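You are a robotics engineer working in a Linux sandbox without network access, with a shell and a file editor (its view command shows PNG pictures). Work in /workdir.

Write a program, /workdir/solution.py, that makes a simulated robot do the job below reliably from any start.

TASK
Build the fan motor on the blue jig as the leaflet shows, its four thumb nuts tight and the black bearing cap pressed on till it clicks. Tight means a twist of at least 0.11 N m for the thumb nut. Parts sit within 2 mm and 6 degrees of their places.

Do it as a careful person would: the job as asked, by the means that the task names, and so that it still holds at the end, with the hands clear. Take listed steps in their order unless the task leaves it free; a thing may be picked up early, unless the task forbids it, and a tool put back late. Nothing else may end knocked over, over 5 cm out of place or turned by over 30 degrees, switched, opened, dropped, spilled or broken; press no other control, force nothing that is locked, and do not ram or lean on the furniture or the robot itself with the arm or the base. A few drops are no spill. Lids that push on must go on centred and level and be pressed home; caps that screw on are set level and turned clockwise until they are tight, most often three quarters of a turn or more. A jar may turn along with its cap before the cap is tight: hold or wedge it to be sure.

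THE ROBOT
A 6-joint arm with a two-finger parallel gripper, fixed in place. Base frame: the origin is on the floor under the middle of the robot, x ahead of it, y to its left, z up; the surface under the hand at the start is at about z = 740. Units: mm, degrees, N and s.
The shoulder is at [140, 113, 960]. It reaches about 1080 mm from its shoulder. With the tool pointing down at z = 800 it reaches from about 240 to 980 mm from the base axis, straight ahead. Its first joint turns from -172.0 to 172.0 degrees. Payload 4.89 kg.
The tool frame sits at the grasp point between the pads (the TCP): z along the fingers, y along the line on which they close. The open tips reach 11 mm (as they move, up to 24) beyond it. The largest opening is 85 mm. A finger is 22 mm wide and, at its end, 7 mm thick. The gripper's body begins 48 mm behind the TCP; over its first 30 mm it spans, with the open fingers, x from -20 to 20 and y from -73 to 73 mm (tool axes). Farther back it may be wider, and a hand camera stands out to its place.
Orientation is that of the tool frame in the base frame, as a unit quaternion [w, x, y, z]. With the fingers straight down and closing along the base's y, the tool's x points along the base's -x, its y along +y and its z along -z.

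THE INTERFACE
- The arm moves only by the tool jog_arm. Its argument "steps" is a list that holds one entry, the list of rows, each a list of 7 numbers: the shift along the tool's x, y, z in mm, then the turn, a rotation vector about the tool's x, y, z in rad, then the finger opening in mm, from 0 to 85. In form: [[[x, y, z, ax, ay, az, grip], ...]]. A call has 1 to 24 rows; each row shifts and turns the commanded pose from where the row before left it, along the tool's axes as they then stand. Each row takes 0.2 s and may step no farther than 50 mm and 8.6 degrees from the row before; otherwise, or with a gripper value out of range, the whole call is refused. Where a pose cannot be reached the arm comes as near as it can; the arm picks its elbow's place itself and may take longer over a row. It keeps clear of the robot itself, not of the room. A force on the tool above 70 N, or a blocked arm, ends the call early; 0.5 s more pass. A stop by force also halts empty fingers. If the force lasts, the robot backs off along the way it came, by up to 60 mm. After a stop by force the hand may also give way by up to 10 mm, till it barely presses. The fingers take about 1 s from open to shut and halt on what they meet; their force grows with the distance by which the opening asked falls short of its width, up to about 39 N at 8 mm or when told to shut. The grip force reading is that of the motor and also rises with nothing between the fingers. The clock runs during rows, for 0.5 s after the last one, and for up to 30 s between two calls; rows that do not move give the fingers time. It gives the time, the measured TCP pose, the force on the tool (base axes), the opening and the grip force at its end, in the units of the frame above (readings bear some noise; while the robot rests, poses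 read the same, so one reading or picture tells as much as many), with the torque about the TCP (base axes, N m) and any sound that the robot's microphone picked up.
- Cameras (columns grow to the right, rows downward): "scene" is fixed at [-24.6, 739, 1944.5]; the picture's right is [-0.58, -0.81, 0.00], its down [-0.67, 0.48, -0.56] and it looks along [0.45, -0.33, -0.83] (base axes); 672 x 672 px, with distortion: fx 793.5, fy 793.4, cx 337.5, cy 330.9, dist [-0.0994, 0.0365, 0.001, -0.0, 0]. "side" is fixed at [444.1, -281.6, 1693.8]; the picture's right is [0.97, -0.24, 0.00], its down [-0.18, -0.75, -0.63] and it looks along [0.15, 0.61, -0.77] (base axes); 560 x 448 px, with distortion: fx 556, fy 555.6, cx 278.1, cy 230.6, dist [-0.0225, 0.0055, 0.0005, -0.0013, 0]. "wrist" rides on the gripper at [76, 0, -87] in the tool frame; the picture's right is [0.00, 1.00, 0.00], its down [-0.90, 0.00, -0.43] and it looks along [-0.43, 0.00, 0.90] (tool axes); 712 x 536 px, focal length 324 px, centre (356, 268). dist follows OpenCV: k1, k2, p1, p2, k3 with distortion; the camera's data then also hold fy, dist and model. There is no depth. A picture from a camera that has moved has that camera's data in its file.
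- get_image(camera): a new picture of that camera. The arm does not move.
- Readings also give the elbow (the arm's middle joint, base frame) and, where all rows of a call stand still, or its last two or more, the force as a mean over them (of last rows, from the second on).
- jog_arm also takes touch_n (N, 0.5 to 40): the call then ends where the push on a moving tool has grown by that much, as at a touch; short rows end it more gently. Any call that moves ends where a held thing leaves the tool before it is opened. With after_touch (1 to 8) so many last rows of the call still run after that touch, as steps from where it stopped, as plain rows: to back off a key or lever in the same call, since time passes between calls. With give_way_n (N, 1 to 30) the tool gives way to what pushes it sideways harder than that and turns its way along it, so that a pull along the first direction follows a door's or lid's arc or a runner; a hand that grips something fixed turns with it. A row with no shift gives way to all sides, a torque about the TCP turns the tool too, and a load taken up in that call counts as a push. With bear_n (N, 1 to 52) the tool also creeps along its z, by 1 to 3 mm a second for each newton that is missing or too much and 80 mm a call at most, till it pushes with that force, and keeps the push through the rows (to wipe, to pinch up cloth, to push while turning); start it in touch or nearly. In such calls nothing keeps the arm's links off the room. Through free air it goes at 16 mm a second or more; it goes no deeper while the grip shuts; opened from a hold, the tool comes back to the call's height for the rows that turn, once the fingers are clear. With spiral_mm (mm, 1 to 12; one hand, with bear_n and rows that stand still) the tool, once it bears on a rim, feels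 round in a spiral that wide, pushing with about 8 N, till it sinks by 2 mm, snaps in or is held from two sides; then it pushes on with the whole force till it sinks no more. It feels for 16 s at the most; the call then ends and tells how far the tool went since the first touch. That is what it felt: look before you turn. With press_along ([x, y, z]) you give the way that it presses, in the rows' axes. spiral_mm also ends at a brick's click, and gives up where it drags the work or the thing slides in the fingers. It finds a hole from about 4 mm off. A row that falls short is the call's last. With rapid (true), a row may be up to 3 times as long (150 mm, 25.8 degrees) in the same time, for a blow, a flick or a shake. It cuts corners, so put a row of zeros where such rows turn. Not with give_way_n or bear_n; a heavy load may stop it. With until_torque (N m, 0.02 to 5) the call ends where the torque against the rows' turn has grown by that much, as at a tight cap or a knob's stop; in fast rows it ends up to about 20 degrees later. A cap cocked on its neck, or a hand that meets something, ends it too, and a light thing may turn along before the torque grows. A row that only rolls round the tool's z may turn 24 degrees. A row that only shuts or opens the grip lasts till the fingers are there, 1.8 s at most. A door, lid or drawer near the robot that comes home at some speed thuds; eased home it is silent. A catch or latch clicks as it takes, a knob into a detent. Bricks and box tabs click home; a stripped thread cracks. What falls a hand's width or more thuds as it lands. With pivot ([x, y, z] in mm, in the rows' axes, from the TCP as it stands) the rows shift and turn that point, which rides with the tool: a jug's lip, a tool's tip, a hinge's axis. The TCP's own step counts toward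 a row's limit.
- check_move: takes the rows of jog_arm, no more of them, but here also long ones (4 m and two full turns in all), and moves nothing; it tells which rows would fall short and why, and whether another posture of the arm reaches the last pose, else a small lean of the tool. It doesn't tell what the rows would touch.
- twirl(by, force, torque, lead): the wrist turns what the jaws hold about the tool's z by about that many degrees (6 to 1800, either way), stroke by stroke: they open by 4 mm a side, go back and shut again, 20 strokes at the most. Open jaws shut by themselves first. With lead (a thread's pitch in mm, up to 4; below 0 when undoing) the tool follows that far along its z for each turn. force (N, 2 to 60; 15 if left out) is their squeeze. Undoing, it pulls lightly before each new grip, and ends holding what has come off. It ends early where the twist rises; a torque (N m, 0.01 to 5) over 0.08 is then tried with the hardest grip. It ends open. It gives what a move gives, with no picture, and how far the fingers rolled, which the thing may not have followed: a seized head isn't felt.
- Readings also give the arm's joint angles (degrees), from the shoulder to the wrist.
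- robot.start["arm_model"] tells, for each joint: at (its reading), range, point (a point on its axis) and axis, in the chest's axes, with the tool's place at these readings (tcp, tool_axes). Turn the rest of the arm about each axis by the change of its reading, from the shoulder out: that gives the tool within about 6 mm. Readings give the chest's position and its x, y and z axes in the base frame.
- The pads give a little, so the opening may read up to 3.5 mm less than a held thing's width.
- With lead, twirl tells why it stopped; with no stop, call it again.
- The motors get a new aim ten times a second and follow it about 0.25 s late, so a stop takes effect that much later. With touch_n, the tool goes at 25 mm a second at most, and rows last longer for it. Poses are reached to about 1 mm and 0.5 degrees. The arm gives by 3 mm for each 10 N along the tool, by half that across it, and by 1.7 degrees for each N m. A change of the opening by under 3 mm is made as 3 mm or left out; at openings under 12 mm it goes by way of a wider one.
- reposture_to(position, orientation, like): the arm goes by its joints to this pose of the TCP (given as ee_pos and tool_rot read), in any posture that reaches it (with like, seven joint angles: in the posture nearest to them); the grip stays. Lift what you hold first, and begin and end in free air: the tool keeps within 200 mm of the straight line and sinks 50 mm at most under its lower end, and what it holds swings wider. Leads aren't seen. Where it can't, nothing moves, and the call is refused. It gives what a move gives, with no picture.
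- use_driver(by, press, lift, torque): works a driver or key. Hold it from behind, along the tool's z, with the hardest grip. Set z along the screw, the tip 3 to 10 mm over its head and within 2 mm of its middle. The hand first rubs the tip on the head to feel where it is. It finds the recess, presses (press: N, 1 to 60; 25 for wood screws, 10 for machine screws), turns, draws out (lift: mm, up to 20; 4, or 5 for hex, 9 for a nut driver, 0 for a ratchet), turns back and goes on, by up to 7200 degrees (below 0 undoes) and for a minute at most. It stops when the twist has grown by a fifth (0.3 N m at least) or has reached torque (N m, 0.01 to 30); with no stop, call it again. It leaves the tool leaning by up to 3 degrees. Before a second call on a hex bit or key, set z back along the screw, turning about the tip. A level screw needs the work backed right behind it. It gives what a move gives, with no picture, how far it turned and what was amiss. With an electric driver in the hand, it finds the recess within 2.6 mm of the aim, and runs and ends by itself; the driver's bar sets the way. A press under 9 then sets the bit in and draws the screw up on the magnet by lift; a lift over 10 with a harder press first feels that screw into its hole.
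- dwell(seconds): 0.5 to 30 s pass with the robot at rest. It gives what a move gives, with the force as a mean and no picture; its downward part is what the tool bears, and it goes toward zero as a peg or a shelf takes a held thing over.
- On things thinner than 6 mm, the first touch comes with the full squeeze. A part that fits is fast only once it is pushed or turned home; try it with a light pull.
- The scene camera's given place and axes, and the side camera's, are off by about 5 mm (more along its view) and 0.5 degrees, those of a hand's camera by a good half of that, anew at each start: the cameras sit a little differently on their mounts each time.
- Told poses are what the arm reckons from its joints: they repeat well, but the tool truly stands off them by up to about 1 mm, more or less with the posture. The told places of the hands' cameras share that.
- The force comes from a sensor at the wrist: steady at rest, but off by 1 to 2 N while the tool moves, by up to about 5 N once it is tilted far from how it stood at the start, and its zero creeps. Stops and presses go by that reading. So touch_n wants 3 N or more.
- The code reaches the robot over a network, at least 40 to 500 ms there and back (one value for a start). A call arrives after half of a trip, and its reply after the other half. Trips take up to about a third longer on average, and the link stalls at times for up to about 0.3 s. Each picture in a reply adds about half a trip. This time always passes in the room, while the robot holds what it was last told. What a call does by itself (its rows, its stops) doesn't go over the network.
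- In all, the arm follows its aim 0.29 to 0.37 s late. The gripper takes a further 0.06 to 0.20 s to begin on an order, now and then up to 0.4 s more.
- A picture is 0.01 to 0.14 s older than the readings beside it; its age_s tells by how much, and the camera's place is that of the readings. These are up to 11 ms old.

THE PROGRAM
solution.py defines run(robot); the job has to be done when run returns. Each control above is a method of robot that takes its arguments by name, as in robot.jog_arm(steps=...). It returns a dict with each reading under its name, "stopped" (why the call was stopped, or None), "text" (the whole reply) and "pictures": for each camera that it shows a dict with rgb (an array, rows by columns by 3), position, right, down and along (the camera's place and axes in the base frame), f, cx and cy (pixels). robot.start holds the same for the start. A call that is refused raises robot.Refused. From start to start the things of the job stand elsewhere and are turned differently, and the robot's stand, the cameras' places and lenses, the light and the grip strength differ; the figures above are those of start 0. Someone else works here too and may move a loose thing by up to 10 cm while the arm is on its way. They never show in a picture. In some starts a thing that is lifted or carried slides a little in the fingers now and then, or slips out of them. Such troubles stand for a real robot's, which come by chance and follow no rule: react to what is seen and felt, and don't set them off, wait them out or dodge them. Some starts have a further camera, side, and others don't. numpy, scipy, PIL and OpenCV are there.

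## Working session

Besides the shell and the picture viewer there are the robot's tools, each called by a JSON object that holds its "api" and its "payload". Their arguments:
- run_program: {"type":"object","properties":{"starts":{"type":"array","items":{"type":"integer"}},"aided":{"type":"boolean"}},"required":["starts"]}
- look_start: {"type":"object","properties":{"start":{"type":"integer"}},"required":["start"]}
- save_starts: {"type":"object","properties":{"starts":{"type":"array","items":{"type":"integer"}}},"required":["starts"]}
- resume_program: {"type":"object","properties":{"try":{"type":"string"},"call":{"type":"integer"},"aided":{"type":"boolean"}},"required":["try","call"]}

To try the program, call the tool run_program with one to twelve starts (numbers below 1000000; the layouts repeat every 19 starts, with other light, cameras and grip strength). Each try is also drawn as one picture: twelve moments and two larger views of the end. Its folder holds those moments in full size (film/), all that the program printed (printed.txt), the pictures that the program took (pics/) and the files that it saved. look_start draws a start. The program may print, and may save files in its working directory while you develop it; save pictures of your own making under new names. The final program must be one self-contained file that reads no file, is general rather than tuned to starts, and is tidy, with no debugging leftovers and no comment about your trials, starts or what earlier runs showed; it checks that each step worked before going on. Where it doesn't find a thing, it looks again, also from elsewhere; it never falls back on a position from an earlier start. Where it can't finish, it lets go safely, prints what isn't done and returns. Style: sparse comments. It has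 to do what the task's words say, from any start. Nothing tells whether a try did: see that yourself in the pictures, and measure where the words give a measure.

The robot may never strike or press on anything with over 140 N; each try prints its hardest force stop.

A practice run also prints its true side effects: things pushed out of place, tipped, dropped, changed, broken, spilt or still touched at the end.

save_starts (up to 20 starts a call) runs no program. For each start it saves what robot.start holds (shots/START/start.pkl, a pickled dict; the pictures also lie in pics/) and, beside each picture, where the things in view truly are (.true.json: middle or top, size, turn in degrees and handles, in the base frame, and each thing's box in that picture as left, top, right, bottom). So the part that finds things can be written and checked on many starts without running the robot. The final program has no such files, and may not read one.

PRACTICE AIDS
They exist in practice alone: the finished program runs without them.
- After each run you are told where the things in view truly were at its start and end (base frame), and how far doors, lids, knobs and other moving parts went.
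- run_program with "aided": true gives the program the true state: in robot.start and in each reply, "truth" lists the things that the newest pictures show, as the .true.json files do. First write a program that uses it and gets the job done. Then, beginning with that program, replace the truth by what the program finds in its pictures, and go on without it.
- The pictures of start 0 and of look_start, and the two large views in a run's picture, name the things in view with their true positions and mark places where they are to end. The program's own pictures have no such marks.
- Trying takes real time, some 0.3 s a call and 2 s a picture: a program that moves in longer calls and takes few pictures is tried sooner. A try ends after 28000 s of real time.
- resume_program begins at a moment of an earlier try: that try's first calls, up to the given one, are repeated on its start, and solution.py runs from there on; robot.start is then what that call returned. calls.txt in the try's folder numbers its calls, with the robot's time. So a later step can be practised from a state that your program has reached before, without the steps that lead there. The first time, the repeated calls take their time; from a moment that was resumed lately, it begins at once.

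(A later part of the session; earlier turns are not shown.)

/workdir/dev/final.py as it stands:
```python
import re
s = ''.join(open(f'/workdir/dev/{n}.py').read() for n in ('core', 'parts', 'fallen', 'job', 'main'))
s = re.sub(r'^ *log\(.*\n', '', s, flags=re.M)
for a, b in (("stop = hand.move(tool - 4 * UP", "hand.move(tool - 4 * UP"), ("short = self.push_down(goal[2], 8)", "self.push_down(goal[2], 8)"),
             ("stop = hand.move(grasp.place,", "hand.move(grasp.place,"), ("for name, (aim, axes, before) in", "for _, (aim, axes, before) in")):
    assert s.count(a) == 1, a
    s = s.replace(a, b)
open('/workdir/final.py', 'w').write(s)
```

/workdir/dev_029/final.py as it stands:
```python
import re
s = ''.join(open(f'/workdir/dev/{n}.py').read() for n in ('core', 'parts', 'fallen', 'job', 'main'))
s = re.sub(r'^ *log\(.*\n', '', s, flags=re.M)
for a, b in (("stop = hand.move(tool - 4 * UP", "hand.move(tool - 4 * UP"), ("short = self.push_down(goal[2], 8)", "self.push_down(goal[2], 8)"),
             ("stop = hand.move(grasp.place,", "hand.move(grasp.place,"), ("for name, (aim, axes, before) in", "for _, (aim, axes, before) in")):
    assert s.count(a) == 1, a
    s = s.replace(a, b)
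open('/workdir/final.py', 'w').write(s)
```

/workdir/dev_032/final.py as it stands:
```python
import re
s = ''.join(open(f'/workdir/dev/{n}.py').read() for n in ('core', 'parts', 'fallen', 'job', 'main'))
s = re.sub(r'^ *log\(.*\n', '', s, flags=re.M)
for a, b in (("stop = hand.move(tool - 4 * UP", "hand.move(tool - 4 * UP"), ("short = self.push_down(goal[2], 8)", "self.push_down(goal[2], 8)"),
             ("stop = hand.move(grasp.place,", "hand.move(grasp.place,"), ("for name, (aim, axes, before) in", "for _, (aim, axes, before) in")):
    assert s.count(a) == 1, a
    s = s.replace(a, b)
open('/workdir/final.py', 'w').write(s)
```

```bash
cd /workdir && sed -n 925,1260p final.py
```

```text
                room = min(clearance(place, tool, width + 2 * margin, obstacles), margin - 2)
                drop = max(((hull - tips) @ tool @ up).min() + 11 * abs(up[0]), 0)
                merit = min(room / 2, 3 * room) + 1.5 * min(depth, 4) - 12 * turns_left - drop / 2
                merit -= abs(slide) / 4 + abs(last) / 30 + abs(yaw) / 200
                yield Grasp(merit, place, tool, width, width + 2 * margin, max(last, steepest), turns_left)


# ---------------------------------------------------------------- the job

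class Job:
    def __init__(self, robot):
        self.robot = robot
        self.hand = Hand(robot)
        self.travel = self.hand.position[2]
        self.jig = self.motor = self.shaft = None
        self.done = 0
        self.sights = []
        self.trays = []
        self.loose = []
        self.fixtures = []
        self.memories = {}
        self.held, self.gripped = None, 0.0
        self.offset, self.held_axes = np.zeros(3), np.eye(3)

    # ---- getting about

    @property
    def table(self):
        return self.jig[2] - JIG_HEIGHT

    @property
    def motor_top(self):
        fitted = [step.part for step in STEPS[:self.done]]
        return SHAFT_TOP if any(part is ROTOR for part in fitted) else STUD_TOP if fitted else 7.0

    def go(self, target, axes, level=None):
        """Up to a level, across, and down."""
        hand = self.hand
        level = max(level or self.travel, target[2])
        for _ in range(5):
            path = [target]
            if np.linalg.norm(target[:2] - hand.aim[:2]) > 3:
                path[:0] = [drawn_in(at(hand.aim, level), hand.aim_axes)] * int(hand.position[2] < level - 3)
                path[-1:-1] = [drawn_in(at(target, level), axes)] * int(target[2] < level - 3)
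            stop = hand.move(*path, axes=axes, stride=28 if self.held else 45)
            if not stop and np.linalg.norm(hand.position - target) < 5:
                return
            if self.held:
                self.check_hold()
            if 'force' in stop:
                level += 25
        raise Trouble('the arm could not get to where it had to go')

    def look_at(self, place, z, slant, yaw=0.0):
        """A picture from above, with the camera standing off the place by slant, or by more if it lies far out."""
        def stand():
            return at(place[:2] + turn(yaw)[:2, 0] * (MOUNT[0] - slant), z)

        if np.linalg.norm(drawn_in(stand(), attitude(yaw)) - stand()) > 40:
            yaw = np.degrees(np.arctan2(place[1], place[0] - FIRST_JOINT[0]))
        self.go(drawn_in(stand(), attitude(yaw)), attitude(yaw))
        return self.check_hold() if self.held else self.hand.look()

    # ---- the jig

    def find_jig(self):
        level = NOMINAL_TABLE + JIG_HEIGHT
        for place in self.likely_jig_places(level):
            view = self.look_at(place, level + 190, 45)
            for guess in blue_plates(*view.plan(at(place, level), 250, 1.5), 1.5)[:1]:
                if self.calibrate_on(guess):
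                    return
        raise Trouble('the jig was not found')

    def likely_jig_places(self, level):
        for fresh in (False, True, True):
            for camera in ('scene', 'side'):
                if camera in self.robot.start['pictures']:
                    source = self.robot.get_image(camera=camera) if fresh else self.robot.start
                    plan = fixed_plan(source['pictures'][camera], level)
                    self.sights += [box.mean(0) for box in green_trays(*plan) if in_work_area(box.mean(0))]
                    yield from [pose[:2] for pose in blue_plates(*plan) if in_work_area(pose)][:1]
        yield from (np.array([650.0, y]) for y in (0, 250, 500, -250))

    def calibrate_on(self, guess):
        hand = self.hand
        views, guesses, shifts = [], [], []
        for yaw, height, eye in ((0, 190, (-45, 0)), (-100, 80, (20, 45)), (0, 70, (-40, 55)), (0, 70, (-40, -55)),
                                 (100, 80, (20, -45))):
            place = guess[:2] + turn(guess[3])[:2, :2] @ eye + turn(yaw)[:2, 0] * MOUNT[0]
            hand.jog(hand.rows_to(at(place, guess[2] + height), axes=attitude(yaw)) + [[0] * 6] * 3)
            views.append(hand.look())
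            guess = (blue_plates(*views[-1].plan(guess, 150, 1.0), 1.0) + [guess])[0]
            guesses.append(guess)
            shifts.append(views[-1].tool + hand.shift - hand.position)
        mount, jig, share = calibrate(views, guesses)
        if share < 0.6 or abs(jig[2] - guess[2]) > 20:
            return False
        hand.mount, hand.shift = mount, np.mean(shifts, 0)
        self.jig = jig - [*hand.shift, 0]
        self.motor = self.jig.copy()
        self.travel = self.jig[2] + 145
        return True

    def survey(self, step):
        """Looks straight down on the motor and measures where it stands."""
        for attempt in range(6):
            z = max(self.travel, self.jig[2] + self.motor_top + 16 + self.offset[2] * bool(self.held))
            view = self.look_at(self.motor, z + 25 * (attempt // 3), 4 + 30 * (attempt // 3), self.motor[3])
            plates = blue_plates(*view.plan(self.jig, 200, 1.0), 1.0)[:1]
            fits = [fit_jig(view, self.jig, (3, 2))] + [fit_jig(view, plate, (8, 5, 3, 2)) for plate in plates]
            jig, match = max(fits, key=lambda found: found[1])
            if match < 0.4:
                jig = fits[-1][0]
            shift, self.jig = jig - self.jig, jig
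            pose, score = jig, match
            if step.base:
                base, level = step.base
                pose, score = spot(view, base, at_level(self.motor + shift, level), 3)
            self.motor = at_level(pose, jig[2] - pose[2]) if score > 0.35 else jig
            if match > 0.4 and score > 0.35 and np.linalg.norm(shift[:2]) < 10:
                self.shaft = shaft_tip(view, self.motor) if step.entry == SHAFT_TOP else None
                return view
        raise Trouble('the motor was not seen on the jig')

    # ---- finding a part

    def floor_at(self, place):
        if (np.abs((place[:2] - self.jig[:2]) @ turn(self.jig[3])[:2, :2]) < JIG_HALF).all():
            return self.jig[2]
        on_tray = any(cv2.pointPolygonTest(np.float32(box), tuple(map(float, place[:2])), False) > 0
                      for box in self.trays)
        return self.table + TRAY_FLOOR * on_tray

    def take_stock(self, view):
        """Notes the trays and the loose parts that a view shows."""
        centre = at(view.eye - 60 * view.tool_axes[:, 0], self.table + TRAY_FLOOR)
        for box in green_trays(*view.plan(centre + 6 * UP, 200, 2.0), 2.0):
            if cv2.contourArea(np.float32(box)) > 46000:
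                self.trays = [old for old in self.trays if np.linalg.norm(old.mean(0) - box.mean(0)) > 150] + [box]
        kept = [(part, pose) for part, pose in self.loose
                if np.abs(pose[:2] - centre[:2]).max() > 170 or not view.shows(placed(part.outline, pose)[:, :3]).all()]
        seen = [(part, pose) for part, pose in loose_parts(view, centre, 190)
                if np.linalg.norm(pose[:2] - self.motor[:2]) > 45]
        self.loose = seen + [(part, pose) for part, pose in kept
                             if all(np.linalg.norm(pose[:2] - other[:2]) > 12 for _, other in seen)]

    def search_places(self):
        around = [self.jig[:2] + [x, y] for y in (0, -200, 200, -400, 400) for x in (-20, -170)]
        places = []
        for place in [box.mean(0) for box in self.trays] + self.sights + around:
            if in_work_area(place) and all(np.linalg.norm(place - other) > 70 for other in places):
                places.append(place)
        return places

    def remember(self, name, view):
        self.memories[name] = self.hand.aim, self.hand.aim_axes, ground_plan(view, self.table + 12)[0]

    def find_trays(self):
        for place in self.search_places():
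            known = len(self.trays)
            if known < 2:
                view = self.look_at(place, self.travel + 35, 55)
                self.take_stock(view)
                if len(self.trays) > known:
                    self.remember(f'tray {known}', view)
        self.remember('trays between', self.look_at(self.jig[:2] - [110, 0], self.travel + 35, 55))

    def locate(self, part):
        """Finds an upright loose part of this kind and measures it from straight above. Gives its pose and match."""
        for place in [None] + self.search_places():
            if place is not None:
                self.take_stock(self.look_at(place, self.travel + 35, 55))
            for _ in range(3):
                known = [pose for kind, pose in self.loose if kind is part]
                if not known:
                    break
                guess = min(known, key=lambda pose: np.linalg.norm(pose[:2] - self.motor[:2]))
                view = self.look_at(guess, self.travel + (20 if part is ROTOR else 0), 15)
                self.take_stock(view)
                self.forget(guess, 8)
                pose, score = spot(view, part, np.array([*guess[:2], self.floor_at(guess), guess[3]]), 5)
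                if score > 0.42 and has_colour(view, part, pose):
                    self.remember('part', view)
                    self.forget(pose, 10)
                    return pose, score
        return None, 0.0

    def forget(self, place, radius):
        self.loose = [(part, pose) for part, pose in self.loose if np.linalg.norm(pose[:2] - place[:2]) > radius]

    def obstacles(self):
        """Points along the tops of the things on the table."""
        rims = [line(at(box[i], self.table + 12), at(box[i - 1], self.table + 12), 80)[:, :3]
                for box in self.trays for i in range(4)]
        jig = [placed(curve, self.jig)[:, :3] for curve in (JIG_OUTLINE, rectangle(35, 35, 7, 0))]
        fitted = [(step.part, self.seat_of(step)) for step in STEPS[:self.done]]
        return np.vstack([*jig, *rims, *self.fixtures, *(bulk(*item) for item in self.loose + fitted)])

    def inside(self, place):
        """How far a place lies inside the known ground, which the trays and the jig span."""
        corners = np.vstack([*self.trays, placed(JIG_OUTLINE, self.jig)[:, :2]]).astype(np.float32)
        return cv2.pointPolygonTest(cv2.convexHull(corners), tuple(map(float, place[:2])), True)

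    # ---- holding a part

    def pick(self, part, pose):
        """Grips an upright part. Tells whether it is held."""
        hand = self.hand
        axes, opening = best_grasp(part, pose, self.obstacles())
        hand.grip = opening
        target = grip_place(part, pose, axes)
        self.go(target + UP * (12 if part is ROTOR else part.height + 6 - part.hold + 14 * abs(axes[2, 0])), axes)
        stop = hand.move(target, axes=axes, touch_n=6)
        seen, score = spot(hand.look(), part, pose, 3)
        if stop or score < 0.25:
            return False
        hand.set_grip(FELT_GRIP if part is FELT else 0)
        view = hand.look()
        between = view.tool + view.tool_axes[:, 2] * (tip_reach(part.width) - 6)
        yaw = angles_of(view.tool_axes)[0]
        seen, score = spot(view, part, np.array([*between[:2], pose[2], yaw]), 2)
        if score < 0.25 or part is not FELT and abs(hand.opening - part.width) > 2.5:
            hand.set_grip(opening)
            return False
        self.take(part, view, Lie(seen[:3], turn(seen[3])))
        if part is ROTOR:
            self.fixtures.append(placed(circle(17, 18), pose)[:, :3])
        return True

    def take(self, part, view, lie):
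        """Notes how the part sits in the hand."""
        self.held, self.gripped = part, self.hand.opening
        self.offset, self.held_axes = view.tool_axes.T @ (lie.origin - view.tool), view.tool_axes.T @ lie.axes

    def load(self, axes):
        """The held part's edge points from the tool, with the tool turned to axes."""
        return (hull_of(self.held) @ self.held_axes.T + self.offset) @ axes.T

    def grips(self):
        return self.held is FELT or abs(self.hand.opening - self.gripped) < 3

    def check_hold(self):
        """Looks whether the part is still held, and how far it has slid in the fingers."""
        part, view = self.held, self.hand.look()
        if not self.grips():
            raise Lost()
        axes = view.tool_axes @ self.held_axes
        if axes[2, 2] > 0.99 and view.tool_axes[2, 2] < -0.7:
            yaw = np.degrees(np.arctan2(axes[1, 0], axes[0, 0]))
            pose = np.array([*(view.tool + view.tool_axes @ self.offset), yaw])
            rise, score = sound(view, part, pose, -min(part.height, 50), 8)
            if part is FELT and not (score > 0.2 and has_colour(view, part, at_level(pose, rise))):
                raise Lost()
            if abs(rise) > 1.3 and score > 0.25:
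                self.offset = self.offset + rise * view.tool_axes[2]
        if part is ROTOR and self.offset[2] > 95:
            self.take(part, view, hanging_rotor(view, Lie(view.tool + view.tool_axes @ self.offset, axes)))
        return view

    def holding(self, foot, yaw):
        """The tool's place and axes with the held part upright on foot."""
        axes = turn(yaw) @ self.held_axes.T
        return foot - axes @ self.offset, axes

    def carry(self, target, axes):
        """Takes the held part across to above the tool's target, no higher than the things on the way ask for."""
        hand, obstacles = self.hand, self.obstacles()
        level = target[2]
        for place, angles in zip(np.linspace(hand.aim, target, 16),
                                 np.linspace(angles_of(hand.aim_axes), angles_of(axes), 16)):
            place, load = drawn_in(at(place, level), attitude(*angles)), self.load(attitude(*angles))
            middle, radius = cv2.minEnclosingCircle(load[:, :2].astype(np.float32))
            below = obstacles[np.linalg.norm(obstacles[:, :2] - place[:2] - middle, axis=1) < radius + 10]
            level = max(level, below[:, 2].max(initial=self.table + 23) + headroom(self.held) - load[:, 2].min())
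            while clearance(at(place, level), attitude(*angles), self.gripped, obstacles) < 10:
                level += 4
        self.go(at(target, level), axes, level)
        self.check_hold()

    def free_place(self, attitudes):
        """The nearest place with room for the held part and the hand, where the hand can take it again."""
        obstacles, here = self.obstacles(), self.hand.aim
        places = []
        for axes in attitudes:
            load = self.load(axes)
            middle, radius = cv2.minEnclosingCircle(load[:, :2].astype(np.float32))
            lowest = min(load[:, 2].min(), tip_reach(self.gripped) * axes[2, 2] - 11 * abs(axes[2, 0]))
            # After a steep turn the hand may have to come again, leaning the other way.
            steep = axes[2, 0] > 0.4
            again = attitude(angles_of(axes)[0], 30 * steep)
            for shift in square_grid(360, 12):
                site = at(self.jig + [*shift, 0], 0)
                site[2] = self.floor_at(site)
                tool = site - [*middle, lowest]
                ends = [site - 200 * axes[:, 2], site + 130 * again[:, 0]] * int(steep)
                if self.inside(site) < radius or site[2] == self.jig[2] or any(self.inside(end) < 0 for end in ends):
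                    continue
                if reaches(at(site, self.travel), attitude(0)) and reaches(at(tool, self.travel), axes):
                    room = min(np.linalg.norm(obstacles[:, :2] - site[:2], axis=1).min() - radius,
                               clearance(tool, axes, self.gripped + 10, obstacles),
                               clearance(site + 7 * UP - 22 * again[:, 2], again, self.gripped + 14, obstacles), 14)
                    merit = room + 3 * (site[2] > self.table) - np.linalg.norm(tool[:2] - here[:2]) / 50
                    places.append((merit, site, tool, axes))
        if not places:
            raise Trouble(f'there is no room to set the {self.held.name} down')
        return max(places, key=lambda place: place[0])[1:]

    def set_aside(self, attitudes):
        """Sets the held part down on a free place, with the tool in one of these attitudes. Gives the place."""
        hand = self.hand
        place, tool, axes = self.free_place(attitudes)
        self.carry(tool, axes)
        hand.move(tool + 12 * UP, axes=axes, stride=20)
        hand.move(tool - 4 * UP, axes=axes, touch_n=5)
        self.let_go()
        return place

    def let_go(self):
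        hand = self.hand
        if self.held:
            hand.set_grip(max(self.gripped, self.held.width) + 6)
        self.held = None
        hand.rise(max(self.travel - hand.aim[2], 0), stride=30)
        hand.grip = 85

    def bring(self):
        """Brings the part to the jig's side. Tells whether it is held there, upright and by enough of its flank."""
        hand, part = self.hand, self.held
        if part is ROTOR or abs(hand.aim_axes[2, 0]) < 0.03:
            first, away = self.offset[2], at(hand.aim - self.motor[:3], 0)
            self.carry(hand.aim - away * max(0, 1 - 125 / np.linalg.norm(away)), hand.aim_axes)
            if part not in (REAR, FRONT) or self.offset[2] - first < 3:
                return True
        self.loose.append((part, np.append(self.set_aside([hand.aim_axes]), hand.yaw)))
        return False
```

```bash
cd /workdir && sed -n 1260,1570p final.py
```

```text
        return False

    # ---- a part that has fallen

    def others_than(self, part, views, place):
        """The parts near a place that might be mistaken for the fallen one, as middles and radii."""
        unique = sum(step.part is part for step in STEPS) == 1
        loose = [(kind, pose) for kind, pose in self.loose
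                 if np.linalg.norm(pose[:2] - place[:2]) < 120 and not (unique and kind is part)]
        others = [(*pose[:2], pose[2] + min(kind.height / 2, 28), 0.7 * span(kind)) for kind, pose in loose
                  if any(is_plain(kind, spot(view, kind, pose, 3)[1]) for view in views)]
        others += [(*self.seat_of(step)[:3] + SHAPES[step.part].waist * UP, 16 if is_square(part) else 10)
                   for step in STEPS[:self.done] if step.part is part or is_square(part) and is_square(step.part)]
        return np.reshape(others, (-1, 4))

    def lie_of(self, part, views, place):
        """How the part lies near a place, or None if the views don't show it there."""
        floors = [self.floor_at(place[:2] + shift[:2]) for shift in square_grid(20, 20)]
        perch = 70 if self.done and np.linalg.norm(place[:2] - self.motor[:2]) < 50 else np.ptp(floors) + 8
        lie = likeliest_lie(views, part, at(place, min(floors)), perch, self.others_than(part, views, place))
        return lie if lie.match > {STATOR: 0.26, FRONT: 0.36, FELT: 0.74}.get(part, 0.42) else None

    def inspect(self, part, place):
        """Looks at a place from three sides. Gives how the part lies there, or None."""
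        tall = part.height > 50 or np.linalg.norm(place[:2] - self.motor[:2]) < 150
        views = [self.look_at(place, self.travel - 30 * (not tall), slant, yaw)
                 for slant, yaw in ((15, 0), (90, 60), (90, -60))]
        lie = self.lie_of(part, views, place)
        if lie:
            self.take_stock(views[0])
            self.forget(middle_of(part, lie), max(10, 0.7 * span(part)))
        return lie

    def find_fallen(self, part, near):
        """Goes back to where earlier pictures were taken, and inspects what has changed since."""
        memories = sorted(self.memories.items(),
                          key=lambda item: np.linalg.norm(item[1][0][:2] - near[:2]) + 200 * ('tray' in item[0]))
        inspected, doubtful = [], []
        for _, (aim, axes, before) in memories:
            self.go(aim, axes)
            view = self.hand.look()
            for place in changed_places(before, *ground_plan(view, self.table + 12), model_of(part).size):
                guess = self.inside(place) > -150 and self.lie_of(part, [view], place)
                if guess and all(np.linalg.norm(middle_of(part, guess)[:2] - old) > 6 for old in inspected):
                    inspected.append(middle_of(part, guess)[:2])
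                    lie = self.inspect(part, inspected[-1])
                    if lie and lie.match > 0.55:
                        return lie
                    doubtful += [lie] * bool(lie)
        return max(doubtful, key=lambda lie: lie.match, default=None)

    def grip_fallen(self, part, lie, failed):
        """Grips a part in any pose, and otherwise than in the failed grasps. Gives the grasp."""
        hand, obstacles = self.hand, self.obstacles()
        obstacles = obstacles[np.linalg.norm(obstacles[:, :2] - middle_of(part, lie)[:2], axis=1) > 3]
        grasps = [grasp for grasp in righting_grasps(part, lie, obstacles)
                  if grasp.axes[2, 0] > -0.3 or self.inside(grasp.place + 110 * grasp.axes[:, 0]) > -60]
        if not grasps:
            raise Trouble(f'the {part.name} has fallen out of reach')
        grasp = max(grasps, key=lambda new: new.merit - sum(
            3 + 3 * (new.opening >= old.opening) for old in failed if np.linalg.norm(new.axes - old.axes) < 0.5))
        hand.grip = grasp.opening
        start = grasp.place - (span(part) + 15) * grasp.axes[:, 2]
        self.go(start, grasp.axes)
        hand.move(grasp.place, axes=grasp.axes, touch_n=6)
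        short = np.linalg.norm(hand.position - grasp.place)
        if short < 5:
            hand.set_grip(grasp.width - 3 if part is FELT else 0)
        if short < 5 and hand.opening > 0.6 * grasp.width:
            self.take(part, hand.look(), lie)
        else:
            hand.set_grip(grasp.opening)
            hand.move(start, axes=grasp.axes)
            self.let_go()
            failed.append(grasp)
        return grasp

    def stand_rotor(self, step, lean):
        """Stands the rotor in the stator as it is held, which may be from the side."""
        seat = self.seat_of(step)[:3]
        choices = [attitude(yaw, lean) for yaw in (90, -90, 0)]
        axes = next((axes for axes in choices if reaches(seat + 100 * UP - axes @ self.offset, axes)), choices[-1])
        goal = seat - axes @ self.offset
        self.carry(goal, axes)
        self.hand.move(goal + (step.entry + 5) * UP, axes=axes, stride=20)
        self.push_down(goal[2], 8)
        self.let_go()

    def is_upright(self, part, lie):
        place = middle_of(part, lie)
        return (lie.axes[2, 2] > 0.995 and abs(lie.origin[2] - self.floor_at(place)) < 3
                and np.linalg.norm(place[:2] - self.motor[:2]) > 45)

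    def stand_up(self, step, lie, hemmed_in=False):
        """Stands a part upright on a free place, a quarter turn at a time. Tells whether it got to its seat instead."""
        hand, part, failed = self.hand, step.part, []
        for attempt in range(12):
            if lie is None:
                return False
            place = middle_of(part, lie)
            if self.is_upright(part, lie) and (attempt or not hemmed_in):
                self.loose.append((part, np.append(lie.origin, np.degrees(np.arctan2(*lie.axes[1::-1, 0])))))
                return False
            try:
                grasp = self.grip_fallen(part, lie, failed)
                if self.held and part in (NUT, CAP) and hand.rise(6, touch_n=4):
                    self.let_go()
                    raise Trouble(f'the {part.name} is stuck without being fast')
                if self.held is ROTOR and not grasp.turns_left:
                    self.stand_rotor(step, grasp.lean)
                    if self.is_seated(step):
                        return True
                    place = self.motor
                elif self.held:
                    yaws = (90, -90, hand.yaw) if grasp.lean > -20 else (90, -90)
                    place = self.set_aside([attitude(yaw, grasp.lean) for yaw in yaws])
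            except Lost:
                place = hand.position
                self.let_go()
            lie = self.inspect(part, place) or self.find_fallen(part, place)
        return False

    # ---- fitting a part

    def place_of(self, step):
        return self.motor[:2] + turn(self.motor[3])[:2, :2] @ step.place

    def seat_of(self, step):
        return np.array([*self.place_of(step), self.jig[2] + step.seat, self.motor[3]])

    def over(self, xy, level, yaw):
        return self.holding(at(xy, self.jig[2] + level), yaw)

    def push_down(self, z, force):
        """Straight down to z, until the push has grown by force. Gives how far above z it ended."""
        hand = self.hand
        for _ in range(3):
            stop = hand.rise(z - 1 - 0.3 * force - hand.aim[2], touch_n=force)
            if not self.grips():
                raise Lost()
            if 'left the tool' not in stop:
                break
        return hand.position[2] - z

    def lower(self, step, level, yaw, first):
        """Lowers the part from above first to a level at its place. Tells whether it got there."""
        hand, part = self.hand, step.part
        above, axes = self.over(first, self.motor_top + headroom(part), yaw)
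        self.go(above, axes, above[2])
        jig, match = fit_jig(self.check_hold(), self.jig, (3, 2))
        if match < 0.28:
            return False
        start, goal = self.over(first, step.entry + 7, yaw)[0], self.over(self.place_of(step), level, yaw)[0]
        hand.move(start, axes=axes, stride=28)
        hand.trim(start)
        slack = {CAP: 3.0, ROTOR: 7.0}.get(part, 2.0)
        short = self.push_down(goal[2], 5)
        # Feeling about on the shaft's tip would tip the motor, and the felt would slide in the fingers.
        if part is not FELT and slack < short < STUD_TOP + 4 - level:
            short = self.push_down(goal[2], 10)
            if short > slack:
                hand.jog([[0] * 6] * 3, bear_n=6, spiral_mm=2)
        # One picture can't tell the seated rotor from the stator, nor how deep the squeezed felt sits.
        if part not in (ROTOR, FELT):
            self.check_hold()
        return hand.position[2] - self.over(first, level, yaw)[0][2] < slack + 0.5

    def put(self, step):
        """Sets the held part in its place and fastens it. Tells whether that worked."""
        hand, part = self.hand, step.part
        for attempt in range(8):
            if attempt:
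                hand.rise(max(self.over(self.motor, self.motor_top + 12, 0)[0][2] - hand.aim[2], 0), stride=28)
                self.survey(step)
            first = self.shaft if step.entry == SHAFT_TOP else self.place_of(step)
            first = first + turn(130 * attempt)[:2, 0] * 0.8 * (attempt > 1)
            hand.heard = ''
            if part is NUT:
                square = self.motor[3] + 45 * np.sign(np.prod(step.place))
                if self.lower(step, NUT_START, square + STROKE / 2, first):
                    return self.tighten(step, square)
            elif self.lower(step, step.seat, self.motor[3], first):
                return self.press_cap() if part is CAP else True
        raise Trouble(f'the {part.name} would not go into its place')

    def tighten(self, step, square):
        """Runs the nut down in strokes that keep the finger links clear of the shaft, then tightens it by feel."""
        hand = self.hand
        station = at(self.place_of(step), self.jig[2] + 65 + tip_reach(NUT.width))
        hand.jog(rolling(STROKE, 0))
        for _ in range(20):
            hand.set_grip(25)
            hand.move(station, axes=attitude(hand.yaw))
            for _ in range(14):
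                back = rolling(hand.yaw - square - STROKE / 2, 25)
                stop = hand.jog(back + rolling(STROKE, 0) + (rolling(-STROKE, 25) + rolling(STROKE, 0)) * 2,
                                until_torque=0.1)
                if stop or not self.grips():
                    break
            if 'torque' in stop and self.twist_tight(square):
                return True
            if not stop:
                return False
        return False

    def twist_tight(self, square):
        hand = self.hand
        for _ in range(30):
            if hand.yaw < square - STROKE / 2 + 5 or not self.grips():
                hand.set_grip(25)
                hand.jog(rolling(hand.yaw - square - STROKE / 2, 25) + [[0] * 7])
            twist = hand.reading['wrist_torque'][2]
            hand.jog(rolling(np.clip((TIGHT + 0.03 - twist) * 100, 4, 12), 0))
            if hand.reading['wrist_torque'][2] >= TIGHT:
                return True
        return False

    def press_cap(self):
        hand = self.hand
        for force in (18, 30, 40):
            hand.rise(-14, stride=2, touch_n=force)
            if re.search('snap|click', hand.heard):
                return True
        return False

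    def is_seated(self, step):
        """Looks at the part's place from three sides, between which a part that stands too high shows."""
        part, goal = step.part, self.seat_of(step)
        views = [self.look_at(goal, self.travel, 80, self.motor[3] + yaw) for yaw in (-60, 0, 60)]
        curves = [SHAFT_END if part is ROTOR else edges_of(part, goal, view) for view in views]
        shifts = np.vstack([square_grid(2.5, 0.5) + z * UP for z in np.arange(-2, 8.1, 0.5)])
        scores = np.mean([view.match(placed(curve, goal), shifts) for view, curve in zip(views, curves)], 0)
        best = (scores - 0.05 * (shifts[:, 2] > 3)).argmax()
        colours = sum(has_colour(view, part, goal + [*shifts[best], 0]) for view in views)
        # The rims of the felts' seats look much like the felts.
        least = {REAR: 0.75, FRONT: 0.55, FELT: 0.7 if step.seat < 10 else 0.46}.get(part, 0.32)
        return shifts[best, 2] <= 3 and scores[best] > least and colours >= 2

    def still_stands(self, part, pose):
        return is_plain(part, spot(self.look_at(pose, self.travel, 15), part, pose, 3)[1])

    def deliver(self, step, source):
        """Takes the held part to its seat, and goes after it if it falls. Tells whether it is fitted."""
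        try:
            if not self.bring():
                return False
            fastened = self.put(step)
        except Lost:
            fastened = step.part not in (NUT, CAP)
        place = self.hand.position
        self.let_go()
        if fastened and np.linalg.norm(place[:2] - self.motor[:2]) < 45 and self.is_seated(step):
            return True
        if self.still_stands(step.part, source):
            return self.stand_up(step, self.inspect(step.part, source))
        return self.stand_up(step, self.find_fallen(step.part, place))

    def fetch(self, step):
        """One go at finding the part and fitting it. Tells whether it is fitted."""
        part = step.part
        pose, score = self.locate(part)
        if pose is None:
            lie = self.find_fallen(part, self.motor)
            if lie is None:
                raise Trouble(f'no {part.name} was found')
            return self.stand_up(step, lie)
        lie = None if is_plain(part, score) else self.inspect(part, pose)
        if lie and not self.is_upright(part, lie):
            return self.stand_up(step, lie)
        if self.pick(part, pose):
            return self.deliver(step, pose)
        self.let_go()
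        return self.still_stands(part, pose) and self.stand_up(step, self.inspect(part, pose), hemmed_in=True)

    def install(self, step):
        for _ in range(10):
            self.remember('motor', self.survey(step))
            if self.fetch(step):
                return
        raise Trouble(f'the {step.part.name} could not be fitted')

    def withdraw(self):
        """Sets down what is still held, and takes the hand clear of the work."""
        hand = self.hand
        try:
            if self.held:
                self.set_aside([hand.aim_axes])
        except (Trouble, Lost):
            if self.grips():
                hand.rise(self.table - hand.aim[2], touch_n=5)
        self.let_go()
        if self.jig is not None:
            hand.move(drawn_in(at(hand.aim, self.travel + 100), hand.aim_axes), axes=hand.aim_axes)


def run(robot):
    job = Job(robot)
    try:
        job.find_jig()
        job.find_trays()
        for step in STEPS:
            job.install(step)
            job.done += 1
        print('The motor is built, with its four nuts tight and its cap clicked home.')
    except Exception as trouble:
        print(f'Stopped: {trouble}. Not fitted:', ', '.join(step.part.name for step in STEPS[job.done:]))
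    try:
        job.withdraw()
    except robot.Refused as refusal:
        print(f'The hand could not be taken clear: {refusal}')
```

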